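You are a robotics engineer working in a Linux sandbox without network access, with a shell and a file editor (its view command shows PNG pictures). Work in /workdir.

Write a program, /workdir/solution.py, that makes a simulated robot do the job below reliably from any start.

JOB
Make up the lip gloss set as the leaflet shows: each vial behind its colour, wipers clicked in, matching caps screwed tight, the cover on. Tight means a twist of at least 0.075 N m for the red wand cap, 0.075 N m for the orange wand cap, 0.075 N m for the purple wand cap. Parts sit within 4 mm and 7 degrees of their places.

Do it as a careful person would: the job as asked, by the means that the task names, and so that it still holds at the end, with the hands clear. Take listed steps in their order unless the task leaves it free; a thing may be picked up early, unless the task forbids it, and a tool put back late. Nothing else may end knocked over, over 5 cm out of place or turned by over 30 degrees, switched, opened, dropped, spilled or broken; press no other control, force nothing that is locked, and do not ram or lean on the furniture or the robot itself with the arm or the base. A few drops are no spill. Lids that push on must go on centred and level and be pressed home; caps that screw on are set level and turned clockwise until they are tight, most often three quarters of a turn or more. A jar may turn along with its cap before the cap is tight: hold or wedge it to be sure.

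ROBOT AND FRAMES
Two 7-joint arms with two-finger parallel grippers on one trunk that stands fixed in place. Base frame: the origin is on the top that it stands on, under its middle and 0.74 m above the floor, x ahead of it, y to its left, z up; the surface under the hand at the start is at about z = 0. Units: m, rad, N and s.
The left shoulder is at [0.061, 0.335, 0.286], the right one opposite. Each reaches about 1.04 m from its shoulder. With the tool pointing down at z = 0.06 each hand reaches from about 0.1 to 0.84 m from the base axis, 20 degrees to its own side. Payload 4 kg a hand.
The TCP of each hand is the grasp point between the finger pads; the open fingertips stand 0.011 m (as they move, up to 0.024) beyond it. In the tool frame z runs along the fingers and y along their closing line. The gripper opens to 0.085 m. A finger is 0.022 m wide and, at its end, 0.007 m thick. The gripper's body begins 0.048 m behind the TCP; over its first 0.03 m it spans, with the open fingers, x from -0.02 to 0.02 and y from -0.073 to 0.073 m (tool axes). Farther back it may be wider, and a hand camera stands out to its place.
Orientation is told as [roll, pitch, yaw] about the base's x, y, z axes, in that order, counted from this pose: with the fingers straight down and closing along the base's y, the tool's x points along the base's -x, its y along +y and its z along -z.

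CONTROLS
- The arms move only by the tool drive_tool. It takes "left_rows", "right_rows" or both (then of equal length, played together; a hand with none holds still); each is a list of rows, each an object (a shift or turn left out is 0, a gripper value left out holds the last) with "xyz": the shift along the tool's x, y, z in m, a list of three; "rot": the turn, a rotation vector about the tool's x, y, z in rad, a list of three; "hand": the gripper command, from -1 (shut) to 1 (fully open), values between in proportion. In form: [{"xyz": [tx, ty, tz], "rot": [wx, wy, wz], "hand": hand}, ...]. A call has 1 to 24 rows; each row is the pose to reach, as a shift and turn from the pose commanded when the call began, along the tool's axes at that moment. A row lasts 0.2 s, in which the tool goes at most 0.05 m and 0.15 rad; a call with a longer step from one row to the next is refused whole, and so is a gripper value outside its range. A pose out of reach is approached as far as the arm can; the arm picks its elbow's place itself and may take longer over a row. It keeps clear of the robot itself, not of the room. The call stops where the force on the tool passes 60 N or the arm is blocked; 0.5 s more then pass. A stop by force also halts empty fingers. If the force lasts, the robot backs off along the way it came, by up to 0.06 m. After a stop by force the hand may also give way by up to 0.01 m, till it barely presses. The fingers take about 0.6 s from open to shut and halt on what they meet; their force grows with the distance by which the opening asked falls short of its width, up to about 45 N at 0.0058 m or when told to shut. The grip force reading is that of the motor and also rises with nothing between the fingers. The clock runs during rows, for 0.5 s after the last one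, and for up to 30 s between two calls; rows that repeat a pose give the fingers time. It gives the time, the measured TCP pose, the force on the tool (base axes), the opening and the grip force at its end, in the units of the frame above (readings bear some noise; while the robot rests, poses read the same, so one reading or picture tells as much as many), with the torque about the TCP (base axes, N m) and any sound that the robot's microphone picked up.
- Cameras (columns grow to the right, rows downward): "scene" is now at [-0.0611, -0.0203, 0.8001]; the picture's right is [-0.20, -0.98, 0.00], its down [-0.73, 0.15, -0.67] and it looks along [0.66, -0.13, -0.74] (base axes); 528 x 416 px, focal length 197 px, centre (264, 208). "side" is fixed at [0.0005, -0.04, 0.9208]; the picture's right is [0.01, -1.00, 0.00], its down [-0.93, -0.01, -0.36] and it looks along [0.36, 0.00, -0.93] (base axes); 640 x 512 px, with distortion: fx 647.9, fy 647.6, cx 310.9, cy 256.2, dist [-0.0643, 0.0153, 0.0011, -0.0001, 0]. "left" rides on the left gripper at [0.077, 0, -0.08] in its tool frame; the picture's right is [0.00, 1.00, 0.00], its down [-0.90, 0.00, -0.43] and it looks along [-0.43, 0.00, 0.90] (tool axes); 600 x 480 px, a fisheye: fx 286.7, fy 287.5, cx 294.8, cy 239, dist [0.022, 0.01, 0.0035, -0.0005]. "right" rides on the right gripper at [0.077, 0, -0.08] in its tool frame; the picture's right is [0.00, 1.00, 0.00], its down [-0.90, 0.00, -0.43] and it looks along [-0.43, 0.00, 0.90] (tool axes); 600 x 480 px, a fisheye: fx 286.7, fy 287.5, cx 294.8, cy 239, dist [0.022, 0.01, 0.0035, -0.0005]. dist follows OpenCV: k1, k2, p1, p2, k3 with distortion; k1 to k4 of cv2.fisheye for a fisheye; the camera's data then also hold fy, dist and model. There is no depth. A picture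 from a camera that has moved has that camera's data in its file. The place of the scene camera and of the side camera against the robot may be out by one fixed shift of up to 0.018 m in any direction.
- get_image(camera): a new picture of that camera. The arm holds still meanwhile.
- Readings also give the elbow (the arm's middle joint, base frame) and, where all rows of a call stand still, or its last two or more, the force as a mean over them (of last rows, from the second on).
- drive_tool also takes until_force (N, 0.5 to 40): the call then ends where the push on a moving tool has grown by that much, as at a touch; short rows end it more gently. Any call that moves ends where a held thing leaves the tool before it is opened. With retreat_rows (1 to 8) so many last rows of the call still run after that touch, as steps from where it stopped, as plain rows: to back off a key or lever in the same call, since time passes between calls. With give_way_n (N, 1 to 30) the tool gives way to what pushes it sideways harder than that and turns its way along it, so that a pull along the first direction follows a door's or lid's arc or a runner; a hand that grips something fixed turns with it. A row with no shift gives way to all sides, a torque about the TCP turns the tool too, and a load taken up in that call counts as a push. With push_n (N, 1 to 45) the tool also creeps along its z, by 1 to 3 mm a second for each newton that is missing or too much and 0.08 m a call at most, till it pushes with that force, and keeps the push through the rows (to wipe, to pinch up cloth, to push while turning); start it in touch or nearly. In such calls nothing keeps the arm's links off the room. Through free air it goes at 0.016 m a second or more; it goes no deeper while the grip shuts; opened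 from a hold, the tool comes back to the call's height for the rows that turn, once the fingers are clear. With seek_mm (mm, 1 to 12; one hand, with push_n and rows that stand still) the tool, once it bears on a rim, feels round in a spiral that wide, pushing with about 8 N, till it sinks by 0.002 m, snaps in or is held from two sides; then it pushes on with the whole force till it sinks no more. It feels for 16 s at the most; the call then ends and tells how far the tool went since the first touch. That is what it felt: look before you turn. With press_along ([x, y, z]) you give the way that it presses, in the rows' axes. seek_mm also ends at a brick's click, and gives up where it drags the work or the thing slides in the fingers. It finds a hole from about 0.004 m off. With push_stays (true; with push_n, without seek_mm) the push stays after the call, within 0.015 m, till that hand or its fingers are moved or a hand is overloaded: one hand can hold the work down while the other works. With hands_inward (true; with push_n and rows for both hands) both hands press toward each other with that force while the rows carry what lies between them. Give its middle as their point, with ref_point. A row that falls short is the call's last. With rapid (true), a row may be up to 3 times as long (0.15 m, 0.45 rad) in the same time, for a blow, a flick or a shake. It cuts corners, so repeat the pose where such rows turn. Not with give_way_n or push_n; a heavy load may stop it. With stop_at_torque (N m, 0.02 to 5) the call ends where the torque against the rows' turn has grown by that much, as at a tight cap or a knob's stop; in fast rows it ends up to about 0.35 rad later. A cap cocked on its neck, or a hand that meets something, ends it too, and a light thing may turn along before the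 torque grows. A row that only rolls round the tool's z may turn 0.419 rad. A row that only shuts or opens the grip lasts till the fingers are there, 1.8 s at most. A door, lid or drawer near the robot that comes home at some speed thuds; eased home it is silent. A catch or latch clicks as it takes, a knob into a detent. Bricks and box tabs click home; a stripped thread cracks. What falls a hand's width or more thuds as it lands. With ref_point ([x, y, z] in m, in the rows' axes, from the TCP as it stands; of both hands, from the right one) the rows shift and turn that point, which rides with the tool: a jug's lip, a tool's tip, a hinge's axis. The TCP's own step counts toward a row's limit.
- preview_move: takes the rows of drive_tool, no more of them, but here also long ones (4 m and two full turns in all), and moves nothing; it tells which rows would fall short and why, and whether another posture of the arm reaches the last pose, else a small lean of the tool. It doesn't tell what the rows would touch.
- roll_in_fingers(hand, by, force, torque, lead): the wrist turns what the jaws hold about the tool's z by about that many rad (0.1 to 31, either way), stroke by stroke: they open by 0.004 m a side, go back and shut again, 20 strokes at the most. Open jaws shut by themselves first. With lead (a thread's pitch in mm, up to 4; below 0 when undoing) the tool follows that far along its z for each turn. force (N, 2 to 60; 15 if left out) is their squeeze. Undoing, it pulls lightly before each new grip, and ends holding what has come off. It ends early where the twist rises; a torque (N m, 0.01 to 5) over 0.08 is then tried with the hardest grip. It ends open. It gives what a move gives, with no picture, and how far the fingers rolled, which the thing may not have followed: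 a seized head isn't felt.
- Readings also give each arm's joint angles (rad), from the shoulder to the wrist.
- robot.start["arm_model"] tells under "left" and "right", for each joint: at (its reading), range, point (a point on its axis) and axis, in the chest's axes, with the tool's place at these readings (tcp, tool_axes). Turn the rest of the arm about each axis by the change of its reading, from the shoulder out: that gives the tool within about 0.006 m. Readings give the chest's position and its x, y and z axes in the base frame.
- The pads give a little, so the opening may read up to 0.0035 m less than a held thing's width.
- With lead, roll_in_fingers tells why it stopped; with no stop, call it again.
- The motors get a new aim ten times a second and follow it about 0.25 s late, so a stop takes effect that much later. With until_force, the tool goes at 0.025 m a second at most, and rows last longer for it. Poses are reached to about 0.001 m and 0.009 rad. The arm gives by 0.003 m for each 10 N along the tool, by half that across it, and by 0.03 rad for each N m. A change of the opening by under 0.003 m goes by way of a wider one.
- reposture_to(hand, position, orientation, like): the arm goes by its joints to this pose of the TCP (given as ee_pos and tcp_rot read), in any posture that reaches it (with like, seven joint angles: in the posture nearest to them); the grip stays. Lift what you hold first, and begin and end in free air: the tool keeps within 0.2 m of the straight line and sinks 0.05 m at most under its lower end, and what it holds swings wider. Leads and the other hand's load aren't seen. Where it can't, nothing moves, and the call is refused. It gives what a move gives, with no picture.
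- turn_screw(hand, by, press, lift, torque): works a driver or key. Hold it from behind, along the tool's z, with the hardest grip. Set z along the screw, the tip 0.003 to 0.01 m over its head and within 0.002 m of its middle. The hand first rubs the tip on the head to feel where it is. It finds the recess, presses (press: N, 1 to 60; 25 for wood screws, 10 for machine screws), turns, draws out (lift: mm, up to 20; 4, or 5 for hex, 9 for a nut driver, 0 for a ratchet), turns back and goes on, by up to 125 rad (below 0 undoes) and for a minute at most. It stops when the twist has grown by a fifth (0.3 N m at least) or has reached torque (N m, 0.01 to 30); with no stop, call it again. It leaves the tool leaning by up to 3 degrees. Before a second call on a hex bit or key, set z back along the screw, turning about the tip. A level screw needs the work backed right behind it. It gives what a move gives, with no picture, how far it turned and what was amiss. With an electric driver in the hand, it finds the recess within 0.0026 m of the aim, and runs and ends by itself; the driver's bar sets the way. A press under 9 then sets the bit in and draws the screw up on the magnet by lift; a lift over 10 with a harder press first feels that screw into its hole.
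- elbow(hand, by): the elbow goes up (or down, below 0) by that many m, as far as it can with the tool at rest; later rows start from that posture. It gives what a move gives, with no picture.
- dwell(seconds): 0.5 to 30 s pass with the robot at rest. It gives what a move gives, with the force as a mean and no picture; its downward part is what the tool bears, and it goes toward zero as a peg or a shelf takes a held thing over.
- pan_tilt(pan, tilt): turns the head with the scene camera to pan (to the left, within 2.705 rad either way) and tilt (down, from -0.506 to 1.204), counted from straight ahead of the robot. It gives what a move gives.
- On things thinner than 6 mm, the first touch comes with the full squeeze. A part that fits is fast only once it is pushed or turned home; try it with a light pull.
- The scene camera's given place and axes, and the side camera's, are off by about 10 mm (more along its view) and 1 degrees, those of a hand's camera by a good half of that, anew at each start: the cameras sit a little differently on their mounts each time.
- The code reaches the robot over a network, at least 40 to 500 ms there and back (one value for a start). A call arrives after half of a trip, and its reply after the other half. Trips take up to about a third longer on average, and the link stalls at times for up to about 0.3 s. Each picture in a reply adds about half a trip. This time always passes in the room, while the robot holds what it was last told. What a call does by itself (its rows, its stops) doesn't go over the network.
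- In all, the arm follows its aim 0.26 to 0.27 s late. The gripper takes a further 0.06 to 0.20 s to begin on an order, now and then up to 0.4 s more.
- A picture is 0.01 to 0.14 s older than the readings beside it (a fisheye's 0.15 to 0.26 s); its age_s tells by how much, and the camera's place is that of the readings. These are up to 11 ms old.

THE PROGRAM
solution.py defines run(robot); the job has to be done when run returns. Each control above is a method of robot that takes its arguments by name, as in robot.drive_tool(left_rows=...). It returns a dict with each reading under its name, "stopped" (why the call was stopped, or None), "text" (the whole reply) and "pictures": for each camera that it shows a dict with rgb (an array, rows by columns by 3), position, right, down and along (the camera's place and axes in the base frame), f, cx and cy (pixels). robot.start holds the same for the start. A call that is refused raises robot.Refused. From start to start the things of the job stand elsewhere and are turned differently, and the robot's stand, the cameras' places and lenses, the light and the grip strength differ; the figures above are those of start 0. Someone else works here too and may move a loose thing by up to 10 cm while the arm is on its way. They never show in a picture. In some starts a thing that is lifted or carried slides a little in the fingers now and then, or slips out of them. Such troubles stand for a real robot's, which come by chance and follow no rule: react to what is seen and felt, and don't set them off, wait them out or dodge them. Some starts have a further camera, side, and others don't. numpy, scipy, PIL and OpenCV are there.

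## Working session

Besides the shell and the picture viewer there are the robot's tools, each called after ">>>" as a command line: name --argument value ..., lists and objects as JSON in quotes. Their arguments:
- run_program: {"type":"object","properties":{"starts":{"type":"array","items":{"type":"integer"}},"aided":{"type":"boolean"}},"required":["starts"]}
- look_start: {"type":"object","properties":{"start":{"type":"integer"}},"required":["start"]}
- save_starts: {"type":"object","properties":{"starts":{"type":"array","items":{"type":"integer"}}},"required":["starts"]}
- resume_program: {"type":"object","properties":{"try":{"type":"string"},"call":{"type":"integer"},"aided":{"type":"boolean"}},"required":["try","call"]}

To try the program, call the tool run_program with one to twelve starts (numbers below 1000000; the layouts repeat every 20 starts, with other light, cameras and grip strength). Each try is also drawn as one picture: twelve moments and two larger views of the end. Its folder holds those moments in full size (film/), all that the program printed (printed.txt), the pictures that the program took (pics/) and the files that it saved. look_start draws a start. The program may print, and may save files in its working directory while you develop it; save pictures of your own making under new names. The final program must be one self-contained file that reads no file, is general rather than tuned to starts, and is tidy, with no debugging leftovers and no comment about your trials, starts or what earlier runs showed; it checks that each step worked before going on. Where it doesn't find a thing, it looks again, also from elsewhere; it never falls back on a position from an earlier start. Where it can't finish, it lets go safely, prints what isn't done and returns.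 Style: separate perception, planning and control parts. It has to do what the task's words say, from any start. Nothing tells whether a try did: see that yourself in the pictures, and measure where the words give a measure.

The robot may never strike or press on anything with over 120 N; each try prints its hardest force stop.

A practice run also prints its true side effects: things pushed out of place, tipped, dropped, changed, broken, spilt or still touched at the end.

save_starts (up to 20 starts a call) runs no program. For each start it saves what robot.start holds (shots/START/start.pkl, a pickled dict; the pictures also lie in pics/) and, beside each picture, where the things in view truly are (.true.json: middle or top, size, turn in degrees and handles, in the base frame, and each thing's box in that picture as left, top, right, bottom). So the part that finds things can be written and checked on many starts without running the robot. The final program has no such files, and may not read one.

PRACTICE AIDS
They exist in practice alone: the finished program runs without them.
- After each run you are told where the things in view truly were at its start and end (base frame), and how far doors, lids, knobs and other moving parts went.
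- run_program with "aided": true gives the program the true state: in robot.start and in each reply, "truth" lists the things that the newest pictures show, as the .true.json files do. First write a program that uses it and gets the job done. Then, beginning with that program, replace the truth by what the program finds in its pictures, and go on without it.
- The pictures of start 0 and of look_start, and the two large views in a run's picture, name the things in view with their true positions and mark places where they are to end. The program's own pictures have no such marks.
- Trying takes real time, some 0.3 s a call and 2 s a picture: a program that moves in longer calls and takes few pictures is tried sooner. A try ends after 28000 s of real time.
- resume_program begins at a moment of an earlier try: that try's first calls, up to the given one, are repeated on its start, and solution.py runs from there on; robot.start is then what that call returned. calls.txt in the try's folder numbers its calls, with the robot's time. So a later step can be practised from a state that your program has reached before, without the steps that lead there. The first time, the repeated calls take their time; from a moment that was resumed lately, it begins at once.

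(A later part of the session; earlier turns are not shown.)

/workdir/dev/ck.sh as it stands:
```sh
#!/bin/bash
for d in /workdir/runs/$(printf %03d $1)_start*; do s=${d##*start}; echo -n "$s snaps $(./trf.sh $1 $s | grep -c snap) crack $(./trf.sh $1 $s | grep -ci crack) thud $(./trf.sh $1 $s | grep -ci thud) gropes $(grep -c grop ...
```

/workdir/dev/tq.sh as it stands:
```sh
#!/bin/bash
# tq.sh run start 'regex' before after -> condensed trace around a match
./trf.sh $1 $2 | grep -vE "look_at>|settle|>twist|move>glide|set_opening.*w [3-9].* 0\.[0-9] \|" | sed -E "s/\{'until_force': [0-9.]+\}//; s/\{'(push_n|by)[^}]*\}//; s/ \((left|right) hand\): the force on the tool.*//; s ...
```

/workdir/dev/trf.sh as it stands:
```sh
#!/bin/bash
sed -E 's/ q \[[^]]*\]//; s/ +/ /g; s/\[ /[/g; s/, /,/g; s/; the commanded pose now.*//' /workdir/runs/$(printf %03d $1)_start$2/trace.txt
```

>>> run_program --starts '[58,59,64,74,1082,2303,51744,777714]'

```text
start 58: the program ran to its end; ended at 1106 s after 419 calls; force stops 0; side effects: none; picture: runs/026_start58/film.png
truly, at the start (base frame, m): gloss stand middle [0.284, 0.022, 0.015], turned -116.0 degrees; red gloss vial middle [0.343, 0.282, 0.044], turned -24.0 degrees; orange gloss vial middle [0.345, 0.236, 0.044], turned -99.0 degrees; purple gloss vial middle [0.363, 0.345, 0.044], turned -99.0 degrees; clear cover middle [0.355, -0.255, 0.058], turned -97.0 degrees; white wiper middle [0.291, 0.339, 0.017], turned 62.0 degrees; red wand cap middle [0.255, -0.298, 0.055], turned -97.0 degrees; white wiper middle [0.282, 0.303, 0.017], turned -99.0 degrees; orange wand cap middle [0.267, -0.189, 0.055], turned -97.0 degrees; white wiper middle [0.273, 0.248, 0.017], turned -99.0 degrees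; purple wand cap middle [0.261, -0.244, 0.055], turned -97.0 degrees; gloss set leaflet middle [0.554, -0.014, 0.133], turned -87.0 degrees; wand board middle [0.306, -0.249, 0.032], turned -97.0 degrees; vial board middle [0.32, 0.296, 0.009], turned -99.0 degrees
truly, at the end (base frame, m): gloss stand middle [0.285, 0.021, 0.015], turned -118.0 degrees; red gloss vial middle [0.304, 0.058, 0.048], turned -119.0 degrees; orange gloss vial middle [0.285, 0.021, 0.048], turned 151.0 degrees; purple gloss vial middle [0.265, -0.016, 0.048], turned 150.0 degrees; clear cover middle [0.284, 0.021, 0.061], turned -118.0 degrees; white wiper middle [0.265, -0.016, 0.078], turned 19.0 degrees; red wand cap middle [0.304, 0.058, 0.063], turned 168.0 degrees; white wiper middle [0.285, 0.021, 0.078], turned 164.0 degrees; orange wand cap middle [0.285, 0.021, 0.063], turned -69.0 degrees; white wiper middle [0.304, 0.058, 0.078], turned -158.0 degrees; purple wand cap middle [0.265, -0.016, 0.063], turned -69.0 degrees; vial board middle [0.32, 0.296, 0.009], turned -99.0 degrees; wand board middle [0.306, -0.249, 0.032], turned -97.0 degrees
The set is made up.

start 59: the program ran to its end; ended at 1105 s after 431 calls; force stops 0; side effects: none; picture: runs/026_start59/film.png
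truly, at the start (base frame, m): gloss stand middle [0.27, 0.061, 0.015], turned -149.0 degrees; red gloss vial middle [0.319, 0.259, 0.044], turned -82.0 degrees; orange gloss vial middle [0.326, 0.204, 0.044], turned -82.0 degrees; purple gloss vial middle [0.311, 0.313, 0.044], turned -82.0 degrees; clear cover middle [0.328, -0.218, 0.058], turned -102.0 degrees; white wiper middle [0.239, 0.303, 0.017], turned -82.0 degrees; red wand cap middle [0.21, -0.23, 0.054], turned -14.0 degrees; white wiper middle [0.247, 0.248, 0.017], turned -82.0 degrees; orange wand cap middle [0.246, -0.145, 0.055], turned -102.0 degrees; white wiper middle [0.254, 0.194, 0.017], turned -82.0 degrees; purple wand cap middle [0.217, -0.188, 0.054], turned -95.0 degrees; gloss set leaflet middle [0.512, -0.009, 0.133], turned -92.0 degrees; wand board middle [0.279, -0.208, 0.032], turned -102.0 degrees; vial board middle [0.284, 0.254, 0.009], turned -82.0 degrees
truly, at the end (base frame, m): gloss stand middle [0.27, 0.059, 0.015], turned -153.0 degrees; red gloss vial middle [0.307, 0.078, 0.048], turned -64.0 degrees; orange gloss vial middle [0.27, 0.059, 0.048], turned -65.0 degrees; purple gloss vial middle [0.232, 0.04, 0.048], turned 115.0 degrees; clear cover middle [0.27, 0.059, 0.061], turned -153.0 degrees; white wiper middle [0.232, 0.04, 0.078], turned -84.0 degrees; red wand cap middle [0.307, 0.078, 0.063], turned 101.0 degrees; white wiper middle [0.27, 0.059, 0.078], turned -60.0 degrees; orange wand cap middle [0.27, 0.059, 0.063], turned -109.0 degrees; white wiper middle [0.307, 0.078, 0.078], turned -56.0 degrees; purple wand cap middle [0.232, 0.04, 0.063], turned -98.0 degrees; vial board middle [0.284, 0.254, 0.009], turned -82.0 degrees; wand board middle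 [0.279, -0.208, 0.032], turned -102.0 degrees
The set is made up.

start 64: the program ran to its end; ended at 1336 s after 479 calls; force stops 0; side effects: none; picture: runs/026_start64/film.png
truly, at the start (base frame, m): gloss stand middle [0.112, 0.013, 0.015], turned 78.0 degrees; red gloss vial middle [0.353, 0.271, 0.044], turned 100.0 degrees; orange gloss vial middle [0.372, 0.232, 0.044], turned -78.0 degrees; purple gloss vial middle [0.339, 0.344, 0.044], turned -160.0 degrees; clear cover middle [0.362, -0.219, 0.058], turned -114.0 degrees; white wiper middle [0.277, 0.323, 0.017], turned -78.0 degrees; red wand cap middle [0.252, -0.231, 0.055], turned -114.0 degrees; white wiper middle [0.289, 0.27, 0.017], turned -78.0 degrees; orange wand cap middle [0.297, -0.13, 0.055], turned -114.0 degrees; white wiper middle [0.301, 0.216, 0.017], turned -78.0 degrees; purple wand cap middle [0.275, -0.181, 0.055], turned -114.0 degrees; gloss set leaflet middle [0.564, 0.044, 0.133], turned -90.0 degrees; wand board middle [0.316, -0.199, 0.032], turned -114.0 degrees; vial board middle [0.326, 0.278, 0.009], turned -78.0 degrees
truly, at the end (base frame, m): gloss stand middle [0.161, 0.019, 0.015], turned 78.0 degrees; red gloss vial middle [0.152, -0.022, 0.048], turned 76.0 degrees; orange gloss vial middle [0.161, 0.019, 0.048], turned 167.0 degrees; purple gloss vial middle [0.17, 0.06, 0.048], turned 75.0 degrees; clear cover middle [0.16, 0.019, 0.061], turned -102.0 degrees; white wiper middle [0.17, 0.06, 0.078], turned -165.0 degrees; red wand cap middle [0.152, -0.022, 0.063], turned -86.0 degrees; white wiper middle [0.152, -0.022, 0.078], turned -134.0 degrees; orange wand cap middle [0.161, 0.019, 0.063], turned -85.0 degrees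; white wiper middle [0.161, 0.019, 0.078], turned -109.0 degrees; purple wand cap middle [0.17, 0.06, 0.063], turned -86.0 degrees; vial board middle [0.326, 0.278, 0.009], turned -78.0 degrees; wand board middle [0.316, -0.199, 0.032], turned -114.0 degrees
The set is made up.

start 74: the program ran to its end; ended at 1184 s after 433 calls; force stops 0; side effects: none; picture: runs/026_start74/film.png
truly, at the start (base frame, m): gloss stand middle [0.255, 0.105, 0.015], turned -146.0 degrees; red gloss vial middle [0.251, 0.37, 0.044], turned -78.0 degrees; orange gloss vial middle [0.277, 0.329, 0.044], turned 172.0 degrees; purple gloss vial middle [0.24, 0.424, 0.044], turned -78.0 degrees; clear cover middle [0.26, -0.124, 0.058], turned -102.0 degrees; white wiper middle [0.168, 0.409, 0.017], turned -78.0 degrees; red wand cap middle [0.155, -0.157, 0.055], turned -102.0 degrees; white wiper middle [0.18, 0.355, 0.017], turned -78.0 degrees; orange wand cap middle [0.178, -0.05, 0.055], turned -102.0 degrees; white wiper middle [0.191, 0.301, 0.017], turned -78.0 degrees; purple wand cap middle [0.167, -0.104, 0.055], turned -102.0 degrees; gloss set leaflet middle [0.443, 0.13, 0.133], turned -91.0 degrees; vial board middle [0.217, 0.363, 0.009], turned -78.0 degrees; wand board middle [0.211, -0.113, 0.032], turned -102.0 degrees
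truly, at the end (base frame, m): gloss stand middle [0.255, 0.105, 0.015], turned -150.0 degrees; red gloss vial middle [0.291, 0.127, 0.048], turned 30.0 degrees; orange gloss vial middle [0.255, 0.105, 0.048], turned -60.0 degrees; purple gloss vial middle [0.219, 0.084, 0.048], turned -62.0 degrees; clear cover middle [0.256, 0.105, 0.061], turned -149.0 degrees; white wiper middle [0.219, 0.084, 0.078], turned -115.0 degrees; red wand cap middle [0.291, 0.127, 0.063], turned -17.0 degrees; white wiper middle [0.255, 0.105, 0.078], turned -149.0 degrees; orange wand cap middle [0.255, 0.105, 0.063], turned -135.0 degrees; white wiper middle [0.291, 0.127, 0.078], turned -148.0 degrees; purple wand cap middle [0.219, 0.084, 0.063], turned -146.0 degrees; vial board middle [0.217, 0.363, 0.009], turned -78.0 degrees; gloss set leaflet middle [0.443, 0.13, 0.133], turned -91.0 degrees; wand board middle [0.211, -0.113, 0.032], turned -102.0 degrees
The set is made up.

start 1082: the program ran to its end; ended at 1299 s after 453 calls; force stops 0; side effects: none; picture: runs/026_start1082/film.png
truly, at the start (base frame, m): gloss stand middle [0.209, 0.256, 0.015], turned -68.0 degrees; red gloss vial middle [0.42, 0.232, 0.044], turned -88.0 degrees; orange gloss vial middle [0.421, 0.177, 0.044], turned -88.0 degrees; purple gloss vial middle [0.418, 0.287, 0.044], turned -88.0 degrees; clear cover middle [0.372, -0.257, 0.058], turned -82.0 degrees; white wiper middle [0.345, 0.285, 0.017], turned -88.0 degrees; red wand cap middle [0.285, -0.324, 0.055], turned -82.0 degrees; white wiper middle [0.347, 0.23, 0.017], turned -88.0 degrees; orange wand cap middle [0.288, -0.199, 0.054], turned 179.0 degrees; white wiper middle [0.348, 0.175, 0.017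], turned -88.0 degrees; purple wand cap middle [0.301, -0.281, 0.054], turned 22.0 degrees; gloss set leaflet middle [0.611, 0.037, 0.133], turned -93.0 degrees; vial board middle [0.385, 0.231, 0.009], turned -88.0 degrees; wand board middle [0.323, -0.264, 0.032], turned -82.0 degrees; marble base middle [0.615, 0.198, 0.669], turned -90.0 degrees; post board middle [0.615, -0.042, 0.671], turned -90.0 degrees
truly, at the end (base frame, m): gloss stand middle [0.24, 0.16, 0.015], turned -98.0 degrees; red gloss vial middle [0.246, 0.201, 0.048], turned -9.0 degrees; orange gloss vial middle [0.24, 0.16, 0.048], turned -100.0 degrees; purple gloss vial middle [0.234, 0.118, 0.048], turned 170.0 degrees; clear cover middle [0.241, 0.159, 0.061], turned -98.0 degrees; white wiper middle [0.234, 0.118, 0.078], turned 179.0 degrees; red wand cap middle [0.246, 0.201, 0.063], turned -173.0 degrees; white wiper middle [0.246, 0.201, 0.078], turned -95.0 degrees; orange wand cap middle [0.24, 0.16, 0.063], turned -127.0 degrees; white wiper middle [0.24, 0.16, 0.078], turned 180.0 degrees; purple wand cap middle [0.234, 0.118, 0.063], turned 97.0 degrees; wand board middle [0.323, -0.264, 0.032], turned -82.0 degrees; vial board middle [0.384, 0.231, 0.009], turned -88.0 degrees
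The set is made up.

start 2303: the program ran to its end; ended at 1204 s after 466 calls; force stops 0; side effects: none; picture: runs/026_start2303/film.png
truly, at the start (base frame, m): gloss stand middle [0.165, 0.36, 0.015], turned -73.0 degrees; red gloss vial middle [0.368, 0.425, 0.044], turned -83.0 degrees; orange gloss vial middle [0.375, 0.37, 0.044], turned -83.0 degrees; purple gloss vial middle [0.361, 0.479, 0.044], turned -83.0 degrees; clear cover middle [0.363, -0.069, 0.058], turned 55.0 degrees; white wiper middle [0.289, 0.47, 0.017], turned -83.0 degrees; red wand cap middle [0.277, -0.152, 0.055], turned -72.0 degrees; white wiper middle [0.318, 0.398, 0.017], turned -169.0 degrees; orange wand cap middle [0.26, -0.035, 0.054], turned 24.0 degrees; white wiper middle [0.317, 0.353, 0.017], turned -141.0 degrees; purple wand cap middle [0.26, -0.099, 0.055], turned -72.0 degrees; wand board middle [0.303, -0.085, 0.032], turned -72.0 degrees; gloss set leaflet middle [0.556, 0.168, 0.133], turned -93.0 degrees; vial board middle [0.334, 0.42, 0.009], turned -83.0 degrees
truly, at the end (base frame, m): gloss stand middle [0.281, 0.201, 0.015], turned -74.0 degrees; red gloss vial middle [0.269, 0.241, 0.048], turned -165.0 degrees; orange gloss vial middle [0.281, 0.201, 0.048], turned -166.0 degrees; purple gloss vial middle [0.292, 0.161, 0.048], turned -166.0 degrees; clear cover middle [0.281, 0.202, 0.061], turned 106.0 degrees; white wiper middle [0.292, 0.161, 0.078], turned -140.0 degrees; red wand cap middle [0.269, 0.241, 0.063], turned -15.0 degrees; white wiper middle [0.281, 0.201, 0.078], turned 133.0 degrees; orange wand cap middle [0.281, 0.201, 0.063], turned 52.0 degrees; white wiper middle [0.269, 0.241, 0.078],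 turned -176.0 degrees; purple wand cap middle [0.292, 0.161, 0.063], turned -13.0 degrees; vial board middle [0.334, 0.42, 0.009], turned -83.0 degrees; gloss set leaflet middle [0.556, 0.168, 0.133], turned -93.0 degrees; wand board middle [0.302, -0.085, 0.032], turned -72.0 degrees
Trying again: the purple cap is no longer where it was
The set is made up.

start 51744: the program ran to its end; ended at 1529 s after 502 calls; force stops 0; side effects: none; picture: runs/026_start51744/film.png
truly, at the start (base frame, m): gloss stand middle [0.112, 0.013, 0.015], turned 78.0 degrees; red gloss vial middle [0.353, 0.271, 0.044], turned 100.0 degrees; orange gloss vial middle [0.372, 0.232, 0.044], turned -78.0 degrees; purple gloss vial middle [0.339, 0.344, 0.044], turned -160.0 degrees; clear cover middle [0.362, -0.219, 0.058], turned -114.0 degrees; white wiper middle [0.277, 0.324, 0.017], turned -78.0 degrees; red wand cap middle [0.253, -0.231, 0.055], turned -114.0 degrees; white wiper middle [0.289, 0.27, 0.017], turned -78.0 degrees; orange wand cap middle [0.297, -0.13, 0.055], turned -114.0 degrees; white wiper middle [0.301, 0.216, 0.017], turned -78.0 degrees; purple wand cap middle [0.275, -0.181, 0.055], turned -114.0 degrees; gloss set leaflet middle [0.564, 0.044, 0.133], turned -90.0 degrees; wand board middle [0.316, -0.199, 0.032], turned -114.0 degrees; vial board middle [0.326, 0.278, 0.009], turned -78.0 degrees
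truly, at the end (base frame, m): gloss stand middle [0.16, 0.02, 0.015], turned 76.0 degrees; red gloss vial middle [0.15, -0.021, 0.048], turned 74.0 degrees; orange gloss vial middle [0.16, 0.02, 0.048], turned 164.0 degrees; purple gloss vial middle [0.171, 0.06, 0.048], turned 73.0 degrees; clear cover middle [0.16, 0.019, 0.061], turned -105.0 degrees; white wiper middle [0.171, 0.06, 0.078], turned -118.0 degrees; red wand cap middle [0.15, -0.021, 0.063], turned -87.0 degrees; white wiper middle [0.16, 0.02, 0.078], turned -117.0 degrees; orange wand cap middle [0.16, 0.02, 0.063], turned -87.0 degrees; white wiper middle [0.15, -0.021, 0.078], turned -143.0 degrees; purple wand cap middle [0.171, 0.06, 0.063], turned -87.0 degrees; vial board middle [0.326, 0.278, 0.009], turned -78.0 degrees; wand board middle [0.316, -0.199, 0.032], turned -114.0 degrees
Trying again: the wiper is not in its place
Trying again: no hand can take hold of the wiper
The set is made up.

start 777714: the program ran to its end; ended at 1213 s after 478 calls; force stops 0; side effects: none; picture: runs/026_start777714/film.png
truly, at the start (base frame, m): gloss stand middle [0.255, 0.105, 0.015], turned -146.0 degrees; red gloss vial middle [0.251, 0.37, 0.044], turned -78.0 degrees; orange gloss vial middle [0.277, 0.33, 0.044], turned 172.0 degrees; purple gloss vial middle [0.24, 0.424, 0.044], turned -78.0 degrees; clear cover middle [0.26, -0.123, 0.058], turned -102.0 degrees; white wiper middle [0.168, 0.409, 0.017], turned -78.0 degrees; red wand cap middle [0.155, -0.157, 0.055], turned -102.0 degrees; white wiper middle [0.18, 0.355, 0.017], turned -78.0 degrees; orange wand cap middle [0.178, -0.05, 0.055], turned -102.0 degrees; white wiper middle [0.191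, 0.301, 0.017], turned -78.0 degrees; purple wand cap middle [0.167, -0.103, 0.055], turned -102.0 degrees; gloss set leaflet middle [0.443, 0.13, 0.133], turned -91.0 degrees; wand board middle [0.211, -0.113, 0.032], turned -102.0 degrees; vial board middle [0.217, 0.363, 0.009], turned -78.0 degrees
truly, at the end (base frame, m): gloss stand middle [0.255, 0.104, 0.015], turned -148.0 degrees; red gloss vial middle [0.29, 0.127, 0.048], turned 31.0 degrees; orange gloss vial middle [0.255, 0.104, 0.048], turned -59.0 degrees; purple gloss vial middle [0.219, 0.082, 0.048], turned -60.0 degrees; clear cover middle [0.255, 0.105, 0.061], turned -148.0 degrees; white wiper middle [0.219, 0.082, 0.078], turned -111.0 degrees; red wand cap middle [0.29, 0.127, 0.063], turned -15.0 degrees; white wiper middle [0.255, 0.104, 0.078], turned -147.0 degrees; orange wand cap middle [0.255, 0.104, 0.063], turned -135.0 degrees; white wiper middle [0.29, 0.127, 0.078], turned -150.0 degrees; purple wand cap middle [0.219, 0.082, 0.063], turned -135.0 degrees; vial board middle [0.217, 0.363, 0.009], turned -78.0 degrees; gloss set leaflet middle [0.443, 0.13, 0.133], turned -91.0 degrees; wand board middle [0.211, -0.113, 0.032], turned -102.0 degrees
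The set is made up.
```

```bash
cd /workdir/dev; ./ck.sh 26; ./tq.sh 26 51744 SETBACK 22 45 200
```

```text
1082 snaps 3 crack 0 thud 0 gropes 0 twists: 0.225 0.137 0.170 
2303 snaps 3 crack 0 thud 0 gropes 0 twists: 0.118 0.160 0.112 
51744 snaps 3 crack 0 thud 0 gropes 0 twists: 0.162 0.190 0.122 
58 snaps 3 crack 0 thud 0 gropes 0 twists: 0.190 0.162 0.168 
59 snaps 3 crack 0 thud 0 gropes 1 twists: 0.157 0.190 0.217 
64 snaps 3 crack 0 thud 0 gropes 0 twists: 0.122 0.155 0.180 
74 snaps 3 crack 0 thud 0 gropes 1 twists: 0.212 0.268 0.275 
777714 snaps 3 crack 0 thud 0 gropes 0 twists: 0.110 0.225 0.250 0.137 
#247 fit_wiper>reach_onto>look PIC 68
 CONF stand True sup 0.67/187 [159.8 20. 0. ] [0. 0. 78.] 
#248 feel  L [158.9 19.3 109.6] [0.0,0.005,1.88] F [0.6,-0.1,1.1] T [0.02,0.03,0.02] w 2.4 0.0 | heard: snap / stopped in row 22
 LOC wiper [69,70] True sup 1.00 0.2s [277.3 323.6 10.1] [0. 0. 0.] 
#255 fetch>take>move>swing>reposture L [281.5 316. 152.1] [0.0,-0.348,2.094] F [0.0,-0.3,1.0] T [0.03,0.01,-0.02] w 32.1 0.0 | 
#256 fetch>take>set_opening L [281.4 316. 152. ] [0.0,-0.348,2.094] F [-0.2,0.1,-0.8] T [-0.02,0.0,-0.02] w 28.7 0.2 | 
#257 fetch>take>descend>glide>fly  L [281.4 317.3 65.4] [0.0,-0.348,2.094] F [-0.7,0.3,0.1] T [-0.01,-0.01,-0.01] w 28.7 0.1 | 
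#258 fit_wiper>fetch>take>look PIC 71
 CONF wiper True sup 0.50/48 [276.8 323.5 9.6] [0. 0. 0.] 
#259 fetch>take>descend>glide>fly  L [281.4 317.2 40.3] [0.0,-0.348,2.094] F [-1.0,-0.3,0.3] T [-0.01,-0.02,0.01] w 28.7 0.0 | 
#261 fetch>take>grasp>squeeze>set_opening L [280.5 316.2 38.5] [0.0,-0.348,2.094] F [0.1,0.6,0.8] T [-0.02,-0.04,0.0] w 13.4 8.7 | 
#262 fetch>take>grasp>squeeze>set_opening L [280.5 316.2 38.5] [0.0,-0.348,2.094] F [-0.7,0.8,1.3] T [-0.01,0.01,0.0] w 13.4 9.2 | 
#263 fetch>take>glide>fly L [280.3 315.4 58.6] [0.0,-0.349,2.095] F [0.0,-0.4,0.4] T [0.0,0.02,-0.03] w 13.4 11.5 | 
#265 insert>hover>move>swing>reposture L [168.3 52.5 165.9] [0.002,-0.351,1.571] F [-0.8,-0.5,0.8] T [0.04,0.03,0.0] w 13.4 11.5 | 
#266 insert>hover>feel  L [168.8 53.8 125.7] [-0.005,-0.342,1.576] F [0.0,0.2,0.2] T [0.0,0.01,0.01] w 13.4 11.7 | 
#267 fit_wiper>insert>hover>look PIC 72
 HELD wiper sup 0.60/52 moved [-0. -0. 0.4] [-0. 0. 0.] 
 CONF stand True sup 0.54/186 [159.7 20.1 0. ] [0. 0. 77.8] 
#268 insert>lower>feel  L [169.2 53.9 114.8] [-0.005,-0.342,1.576] F [-0.2,-0.1,-0.5] T [0.0,-0.03,-0.03] w 13.4 11.4 | 
#273 insert>lower>feel  L [168.9 53.3 104.5] [-0.005,-0.342,1.576] F [-0.8,0.1,-1.0] T [0.0,0.0,-0.01] w 13.4 11.7 | stopped in row 11
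#274 insert>let_go>release>set_opening L [168.8 53.2 104.5] [-0.005,-0.34,1.576] F [-0.6,0.1,-0.4] T [0.01,-0.01,0.0] w 24.7 0.1 | 
 LOC wiper [73,74] True sup 0.93 3.1s [165.2 60.6 95.5] [173.5 8.3 -180. ] 
 SETBACK the wiper is not in its place
 LOC wiper [75,76,77] True sup 0.68 8.6s [158.2 83.1 29.4] [-13.5 52. -83.4] 
 LOC wiper [78,79,80] True sup 0.84 4.1s [168.9 63.8 93.6] [-156.3 -4. -177.4] 
 LOC wiper [81,82,83] True sup 0.78 2.2s [170.1 63.3 89.7] [-163.8 -2.1 178.1] 
 SETBACK no hand can take hold of the wiper
 LOC wiper [84,85,86] True sup 0.69 10.6s [169. 60. 73.] [-0. 0. 0.] 
#302 reach_onto>move>swing>reposture L [168.6 59.7 150.3] [-0.002,-0.002,1.957] F [0.2,0.3,0.5] T [0.02,-0.01,-0.03] w 24.7 0.0 | 
#304 reach_onto>descend>glide>fly  L [169.9 60.1 134.9] [-0.002,-0.002,1.957] F [0.8,-0.5,-0.4] T [0.01,0.04,0.02] w 3.8 0.0 | 
#305 fit_wiper>reach_onto>look PIC 87
 CONF stand True sup 0.91/175 [159.6 19. 0. ] [0. 0. 78.3] 
#306 feel  L [169.4 60.6 109.8] [-0.002,-0.002,1.957] F [0.1,-0.2,0.4] T [-0.02,0.01,0.01] w 3.4 0.1 | heard: snap / stopped in row 21
 LOC red cap [88,89] True sup 0.75 1.0s [251.2 -231.8 64. ] [-0. -0. -0.] 
#313 fetch>take>move>swing>reposture L [309.3 420.3 169.8] [0.003,-0.002,-1.997] F [-0.4,0.1,0.0] T [0.02,0.04,-0.02] w 31.8 0.1 | 
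#314 fetch>take>move>swing>reposture R [255.6 -228.8 140.8] [0.004,-0.349,-2.618] F [0.6,0.1,-1.0] T [0.01,0.02,-0.02] w 85.3 0.1 | 
#316 fetch>take>descend>glide>fly  R [255.7 -229.7 133.9] [0.002,-0.349,-2.62] F [-0.5,-0.6,-0.3] T [0.01,0.0,0.0] w 37.8 0.2 | 
#317 fit_cap>fetch>take>look PIC 90
 CONF red cap True sup 0.46/37 [251.1 -231.6 64. ] [0. -0. -0.] 
#318 fetch>take>descend>glide>fly  R [255.2 -229.2 95.9] [0.002,-0.349,-2.62] F [0.3,0.1,0.1] T [0.02,-0.03,0.02] w 37.8 0.0 | 
#319 fetch>take>grasp>squeeze>set_opening R [255.7 -228.4 95.8] [-0.005,-0.344,-2.616] F [0.2,0.4,0.1] T [0.01,0.0,0.0] w 22.3 13.8 | 
#320 fetch>take>grasp>squeeze>set_opening R [255.7 -228.9 95.8] [-0.005,-0.344,-2.618] F [0.9,0.3,0.3] T [0.01,-0.03,-0.04] w 22.3 28.9 | 
#321 fetch>take>glide>fly R [256.5 -228.9 115.4] [-0.004,-0.353,-2.618] F [0.7,-0.3,-1.3] T [0.02,0.03,0.01] w 22.3 29.0 | 
#323 insert>hover>move>swing>reposture R [153.5 -17.6 218.2] [0.0,-0.342,-2.1] F [0.5,-0.3,-0.3] T [0.01,0.02,-0.03] w 22.3 29.0 | 
#324 insert>hover>feel  R [153.8 -17.5 196.6] [0.0,-0.342,-2.091] F [0.1,0.0,0.1] T [-0.02,-0.02,-0.01] w 22.3 28.7 | 
#325 fit_cap>insert>hover>look PIC 91
 HELD red cap sup 0.96/67 moved [-0. 0. -1.1] [0. 0. -0.] 
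 CONF stand True sup 0.73/175 [159.6 19. 0. ] [0. 0. 78.2] 
#326 insert>lower>feel  R [153.5 -17.5 173.1] [0.0,-0.342,-2.091] F [-0.4,0.0,0.5] T [0.02,-0.01,0.0] w 22.3 29.4 | 
#327 insert>lower>feel  R [154.6 -17.9 124.1] [0.0,-0.342,-2.091] F [0.2,0.2,-0.1] T [0.01,0.04,-0.01] w 22.3 28.6 | 
#330 insert>lower>feel  R [153.3 -17.8 110.7] [0.002,-0.344,-2.091] F [-0.2,0.0,0.9] T [-0.04,0.0,0.01] w 22.3 28.8 | stopped in row 12
 LOC red cap [92,93] True sup 0.91 0.2s [151.5 -21.1 78.2] [0. 0. 60.] 
#337 reach_onto>move>swing>reposture R [151.9 -21. 149.8] [0.0,-0.004,-1.356] F [-0.1,-0.1,0.8] T [0.0,-0.01,0.01] w 32.9 0.0 | 
#339 reach_onto>descend>glide>fly  R [151. -21.4 140.8] [0.003,0.005,-1.364] F [0.4,0.2,0.7] T [0.0,0.01,0.03] w 32.9 0.0 | 
#340 fit_cap>reach_onto>look PIC 94
 CONF stand True sup 0.89/163 [160. 19. 0.] [0. 0. 78.2] 
#341 descend>glide>fly  R [151.1 -20.6 115.7] [0.003,0.005,-1.364] F [-0.3,-0.6,0.4] T [0.05,0.01,0.03] w 32.9 0.0 | 
#342 spin  R [151.1 -20.9 111.5] [-0.002,-0.002,2.82] F [0.3,0.2,0.9] T [0.01,-0.01,0.02] w 33.9 0.0 | fingers rolled: 12.043 / strokes: 6 / stopped: the twist at the wrist rose to the torque asked fo
#343 tighten>squeeze>set_opening R [151.1 -20.9 111.5] [-0.002,-0.002,2.82] F [0.1,0.0,-0.1] T [0.02,0.06,0.0] w 22.3 17.5 | 
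#344 tighten  R [151.1 -20.6 111.3] [-0.002,-0.004,2.8] F [-1.2,-1.5,9.3] T [-0.04,0.04,0.03] w 22.3 18.1 | 
#345 tighten  R [151.2 -20.7 111.4] [-0.002,-0.003,2.779] F [-1.3,-0.8,8.2] T [-0.07,0.05,0.04] w 22.3 17.2 | 
#346 tighten  R [151.4 -20.9 111.4] [0.0,-0.005,2.756] F [-1.3,-1.9,8.4] T [-0.08,0.05,0.12] w 22.3 17.7 | 
#353 tighten  R [151.5 -21. 111.3] [0.0,-0.005,2.743] F [-0.1,-1.6,7.5] T [-0.05,0.0,0.21] w 22.3 17.3 | 
 LOC red cap [95,96] True sup 0.85 0.2s [150.2 -20.9 71.9] [-0. -0. 58.7] 
 LOC orange cap [97,98] True sup 1.00 0.1s [296.8 -129.9 64. ] [-0. 0. -0.] 
#370 fetch>take>move>swing>reposture R [296.8 -130.3 149.9] [0.002,-0.002,-2.62] F [0.3,0.2,-0.2] T [0.03,-0.04,0.03] w 32.3 0.0 | 
#372 fetch>take>descend>glide>fly  R [297.4 -129.8 131.5] [0.002,-0.002,-2.621] F [0.1,-0.3,-0.4] T [0.0,0.01,0.03] w 37.0 0.1 | 
#373 fit_cap>fetch>take>look PIC 99
```

```bash
cd /workdir/dev; ./trf.sh 26 74 | grep -E "tighten|>spin" | sed -E "s/ t=[0-9]+ [a-z_]+>/ /; s/\{[^}]*\}//" | awk '!/>twist/ || (c++%6==0)' | cut -c1-190; cat v4.py; python3 v4.py 26 51744 73,74,75,76,77,84 3 1
```

```text
#280 spin  R [288.5 129.3 111.6] [-0.012,-0.009,2.152] F [-0.2,0.2,-0.5] T [0.02,0.0,-0.02] w 33.1 0.0 | fingers rolled: 12.252 / strokes: 6 / stopped: the twist at the wrist rose to the tor
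#281 tighten>squeeze>set_opening R [288.4 129.3 111.6] [-0.01,-0.009,2.152] F [-0.4,0.0,0.0] T [0.02,-0.01,-0.03] w 22.0 21.1 | 
#282 tighten  R [288.9 129.7 111.5] [-0.009,-0.009,2.129] F [-1.4,-0.9,9.4] T [-0.18,0.14,-0.03] w 22.0 20.3 | 
#283 tighten  R [288.8 130.1 111.6] [-0.009,-0.007,2.112] F [-0.3,-2.1,8.7] T [-0.17,0.06,0.05] w 22.0 20.1 | 
#284 tighten  R [288.9 130. 111.6] [-0.005,-0.007,2.085] F [-1.2,-3.2,8.2] T [-0.15,0.09,0.14] w 22.0 20.8 | 
#285 tighten>twist R [289. 130. 111.6] [-0.005,-0.007,2.085] F [-1.4,-1.0,8.2] T [-0.16,0.12,0.12] w 22.0 20.8 | 
#291 tighten  R [288.9 130.1 111.5] [-0.01,-0.011,2.067] F [-0.2,-2.4,7.6] T [-0.08,0.06,0.24] w 22.0 20.8 | 
#292 tighten>twist R [288.9 130.2 111.5] [-0.009,-0.011,2.067] F [-0.5,-2.1,6.8] T [-0.07,0.08,0.23] w 22.0 20.5 | 
#334 spin  R [254.8 105.5 111.2] [0.017,-0.014,2.182] F [-0.2,0.6,-0.2] T [0.02,-0.03,-0.01] w 33.2 0.1 | fingers rolled: 12.235 / strokes: 6 / stopped: the twist at the wrist rose to the to
#335 tighten>squeeze>set_opening R [254.7 105.5 111.3] [0.017,-0.014,2.182] F [0.4,-0.3,0.1] T [0.0,-0.02,-0.02] w 22.3 23.1 | 
#336 tighten  R [255.4 106.1 111.1] [0.017,-0.016,2.159] F [-1.7,-1.5,9.5] T [-0.08,0.11,-0.02] w 22.3 24.0 | 
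#337 tighten  R [255.2 106. 111.1] [0.016,-0.017,2.142] F [-0.3,0.5,7.1] T [-0.04,0.03,0.06] w 22.3 23.6 | 
#338 tighten  R [255.3 105.9 111. ] [0.017,-0.017,2.119] F [-1.7,-2.6,9.8] T [-0.13,0.1,0.06] w 22.3 23.7 | 
#339 tighten  R [255.1 106.1 111. ] [0.014,-0.018,2.099] F [0.2,-1.3,6.9] T [-0.01,0.01,0.3] w 22.3 23.1 | 
#340 tighten>twist R [255.1 106.1 111. ] [0.014,-0.018,2.099] F [-0.7,-0.8,7.5] T [0.02,-0.02,0.33] w 22.3 23.2 | 
#389 spin  R [219.3 83.4 111.5] [-0.01,-0.014,-3.03] F [0.3,-1.0,-0.1] T [0.01,-0.01,-0.01] w 33.2 0.0 | fingers rolled: 12.043 / strokes: 6 / stopped: the twist at the wrist rose to the tor
#390 tighten>squeeze>set_opening R [219.3 83.5 111.6] [-0.01,-0.014,-3.03] F [0.2,-0.1,0.6] T [0.0,-0.01,-0.01] w 22.4 23.4 | 
#391 tighten  R [219.5 83.9 111.4] [-0.009,-0.014,-3.048] F [-1.9,-2.3,9.4] T [-0.19,0.04,0.03] w 22.4 23.7 | 
#392 tighten  R [219.6 83.9 111.4] [-0.011,-0.016,-3.069] F [-0.6,0.0,8.4] T [-0.11,0.08,0.03] w 22.4 23.5 | 
#393 tighten  R [219.6 83.6 111.4] [-0.01,-0.017,-3.087] F [-0.7,-1.3,7.5] T [-0.1,0.04,0.06] w 22.4 23.0 | 
#394 tighten  R [219.6 83.8 111.4] [-0.007,-0.017,-3.105] F [-0.1,-1.9,8.3] T [-0.18,0.01,0.28] w 22.4 23.9 | 
#395 tighten>twist R [219.6 83.9 111.4] [-0.007,-0.017,-3.107] F [-0.5,-1.1,7.8] T [-0.13,0.07,0.31] w 22.4 22.9 | 
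from dv import *
r,s=int(sys.argv[1]),sys.argv[2]; idx=list(map(int,sys.argv[3].split(',')))
L=log(r,s); ims=[]
for i in idx:
    im=np.ascontiguousarray(cv2.imdecode(L[i]['png'],-1)[::-1,::-1]); cv2.putText(im,str(i),(5,25),0,.8,(0,255,0),2); ims.append(im)
sheet(ims,int(sys.argv[4]) if len(sys.argv)>4 else 3,'/workdir/view/a.png',float(sys.argv[5]) if len(sys.argv)>5 else .8)
```

View /workdir/view/a.png

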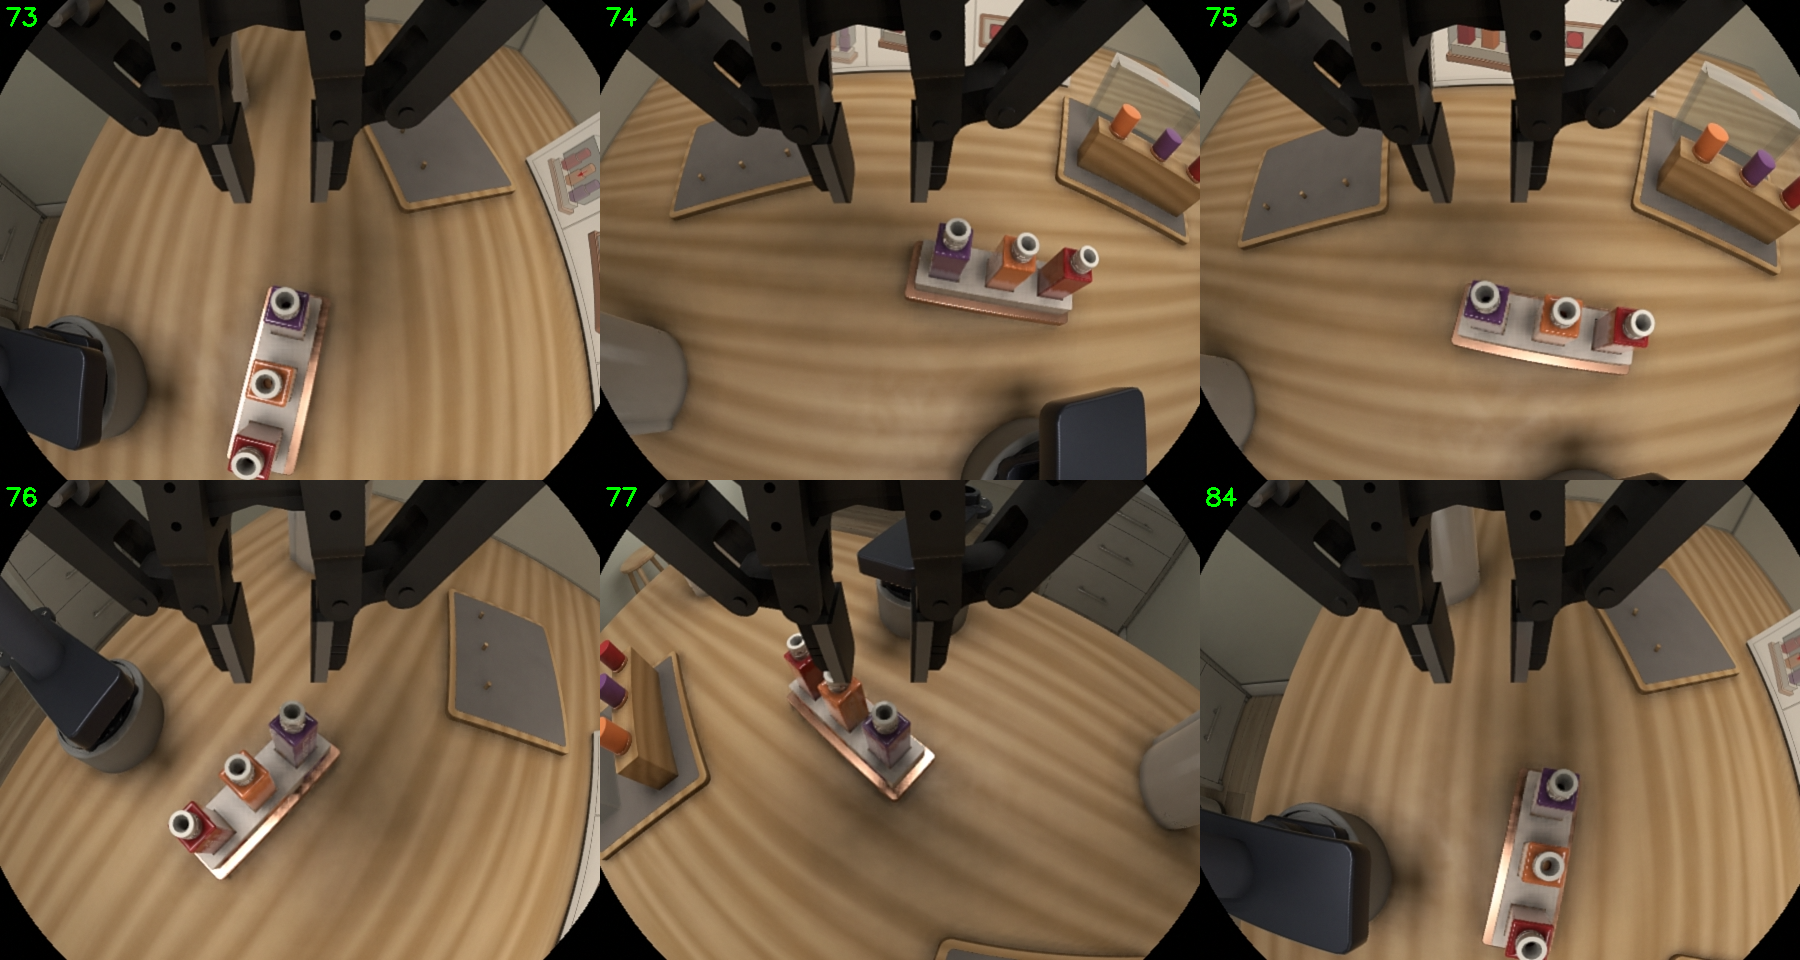

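```bash
cd /workdir/dev; cat t18.py | head -40; cat dbg.py
```

```text
# replay close fits of fallen things: t18.py run
from dv import *
import re
OFF={'vial':(0,0,.035),'cap':(0,0,-.0097),'wiper':(0,0,.0075),'cover':(0,0,.049),'stand':(0,0,.015)}
def mkviews(L,idx):
    out=[]
    for k in idx:
        p=L[k]; c=HandCamera.__new__(HandCamera); c.size=(480,600); c.__dict__.update(p['cam'])
        v=View(c,cv2.imdecode(p['png'],-1),p['tool'],p['opening']); v.load=[Box(*b) for b in p['load']]; v.info=p; out.append(v)
    return out
def mkscene(p):
    sc=Scene(); allt=[sc.leaflet,sc.stand,*sc.parts,sc.vial_board,sc.wand_board]; sc.leaflet.pose=None
    for n,P in p['scene']:
        t=next(t for t in allt if t.name==n and t.pose is None); t.pose=P
    return sc
if __name__=='__main__':
  for d in sorted(glob.glob('/workdir/runs/%s_start*/'%sys.argv[1])):
    L=pickle.load(open(d+'log.pkl','rb')); seen=set()
    for line in open(d+'trace.txt'):
        m=re.match(r'  LOC (.*?) \[([\d, ]+)\] True sup (\S+) \S+ \[(.*?)\] \[(.*?)\] ERR (\[.*?\]) yaw \S+ tilt (\d+)',line)
        if not m or int(m[7])<30: continue
        idx=eval(m[2]+','); P=frame(np.array(m[4].split(),float)/1e3,Rotation.from_euler('xyz',np.array(m[5].split(),float),degrees=True).as_matrix())
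        key=(m[1],*np.round(P[:2,3]*50))
        if len(idx)!=3 or key in seen: continue
        seen.add(key); V=mkviews(L,idx); sc=mkscene(L[idx[-1]])
        c=[t for t in sc.parts if t.name==m[1] and t.pose is not None]
        if not c: continue
        th=min(c,key=lambda t:length(t.pose[:3,3]-P[:3,3]))
        if length(th.pose[:3,3]-P[:3,3])>.03: continue
        ok=sc.locate(th,V); ce=apply(th.pose,OFF[th.model.kind])
        t=min([t for t in L[idx[-1]]['truth'] if th.model.kind in t['name'] and 'board' not in t['name']],key=lambda t:length(ce-t['centre']))
        print(d[-8:],m[1],idx[0],'old',m[6],'%.0f'%np.degrees(tilt(P)),'new',ok,np.round((ce-t['centre'])*1e3,1),'%.0f'%np.degrees(tilt(th.pose)),'true',t['tilt'],t['foot_top_z'])

# ---- development only ----
import warnings; warnings.filterwarnings("ignore",message="Gimbal",module="")
import pickle as _pk, sys as _sys, traceback as _tb, time as _time
_LOG=[]; _F=open('trace.txt','w'); _STATE={'T':{}}
np.set_printoptions(linewidth=200,suppress=True,precision=2)
def note(*a): print(*a,file=_F); _F.flush()
def ps(P): return '%s %s'%(np.round(P[:3,3]*1e3,1),np.round(np.degrees(Rotation.from_matrix(P[:3,:3]).as_euler('xyz')),1))
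_call=Link.call
def _logged(self,control,**a):
    _STATE['n']=_STATE.get('n',0)+1
    who='>'.join(f.name for f in _tb.extract_stack()[:-1] if f.filename.endswith('solution.py') and f.name not in('run','drive','attempt','travel','install') and not f.name.startswith(('<','_')))
    try: r=_call(self,control,**a)
    except Exception as e: note('#%d'%_STATE['n'],who,control,'EXC',e); raise
    if r.get('truth'): _STATE['truth']=r['truth']
    opt={k:(round(v,3) if isinstance(v,float) else v) for k,v in a.items() if not k.endswith('rows') and k not in('like','position','orientation','hand','seconds')}
    if 'clock' in r:
        extra=[x for x in r['text'].split('\n') if not x.startswith(('left_','right_','chest','head','clock','truth')) and 'joints allow' not in x and 'stops so far' not in x]
        for h in SIDES:
            if a.get('hand')==h or h+'_rows' in a or (control=='dwell' and h==_STATE.get('h')):
                _STATE['h']=h
                note('#%d'%_STATE['n'],'t=%.0f'%r['clock'],who,opt or '',h[0].upper(),np.array(r[h+'_ee_pos'])*1e3,r[h+'_tcp_rot'],'F',r[h+'_force'],'T',r[h+'_ft_torque'],'w %.1f'%(r[h+'_gripper_width']*1e3),r[h+'_gripper_force'],'q',np.round(r[h+'_joint angles'],1),'|',' / '.join(extra))
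    else: note('#%d'%_STATE['n'],who,'PIC',len(_LOG))
    _STATE['who']=who
    return r
Link.call=_logged
_look0=Arm.look
def _look(self,*a,**k):
    v=_look0(self,*a,**k); v.index=len(_LOG); J=_STATE.get('job')
    _LOG.append(dict(side=self.side,png=cv2.imencode('.png',np.clip(v.rgb/v.camera.gain+.5,0,255).astype(np.uint8))[1],tool=v.tool,opening=v.opening,cam=v.camera.__dict__,truth=_STATE.get('truth'),who=_STATE['who'],call=_STATE['n'],
        load=[(b.pose,b.low,b.high) for b in v.load],held=self.load and (self.load.thing.name,self.load.pose),scene=J and [(t.name,t.pose) for t in J.scene.known()]))
    return v
Arm.look=_look
_NAMES={'stand':'gloss stand','leaflet':'gloss set leaflet','cover':'clear cover','wiper':'white wiper'}
_OFF={'vial':(0,0,.035),'cap':(0,0,-.0097),'wiper':(0,0,.0075),'cover':(0,0,.049),'stand':(0,0,.015),'leaflet':(.0965,0,.133),'board':(0,0,0)}
def _err(thing,pose):
    n=_NAMES.get(thing.name,thing.name.replace(' cap',' wand cap') if 'cap' in thing.name else thing.name.replace(' vial',' gloss vial'))
    L=[t for t in _STATE.get('truth') or [] if t['name']==n]; c=apply(pose,_OFF[thing.model.kind])
    if not L: return ''
    t=min(L,key=lambda t:length(c-t['centre'])); return 'ERR %s yaw %s tilt %s'%(np.round((c-t['centre'])*1e3,1),t['yaw'],t['tilt'])
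_search=search
def search(*a,**k):
    t=_time.process_time(); f=_search(*a,**k); _STATE['fit']='sup %.2f'%f.support if f else 'none'; _STATE['fit']+=' %.1fs'%(_time.process_time()-t); return f
_locate=Scene.locate
def _loc(self,thing,views,*a,**k):
    r=_locate(self,thing,views,*a,**k); note('  LOC',thing.name,[v.index for v in views][:6],r,_STATE['fit'],*((ps(thing.pose),_err(thing,thing.pose)) if r else ())); return r
Scene.locate=_loc
_confirm=Scene.confirm
def _conf(self,thing,view):
    f=fit_shape(thing.model.shape(thing.pose),thing.pose,[view],freedom(0.0003,0.0003,spin=0.003),self.screens(thing),2)
    r=_confirm(self,thing,view); note('  CONF',thing.name,r,'sup %.2f/%d'%(f.support,len(f.hits[0])),ps(thing.pose),_err(thing,thing.pose)); return r
Scene.confirm=_conf
_rh=refine_held
def refine_held(model,guess,view,*r):
    f=_rh(model,guess,view,*r); th=[a.load.thing for a in _STATE['job'].arms if a.load][0]
    note('  HELD',th.name,'sup %.2f/%d'%(f.support,len(f.hits[0])),'moved',ps(inverse(guess)@f.pose),_err(th,f.pose)); return f
refine_held=refine_held
_sb=Setback.__init__
def _sbi(self,*a): note('  SETBACK',*a); _sb(self,*a)
Setback.__init__=_sbi
_ji=Job.__init__
def _jinit(self,robot): _ji(self,robot); _STATE['job']=self
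Job.__init__=_jinit
_run=run
def run(robot):
    _STATE['truth']=robot.start.get('truth'); t=_time.time()
    try: _run(robot)
    except BaseException: note(_tb.format_exc()); raise
    finally: _pk.dump(_LOG,open('log.pkl','wb')); note('END real %.0f cpu %.0f mem %d'%(_time.time()-t,_time.process_time(),__import__('resource').getrusage(0).ru_maxrss/1024))
```

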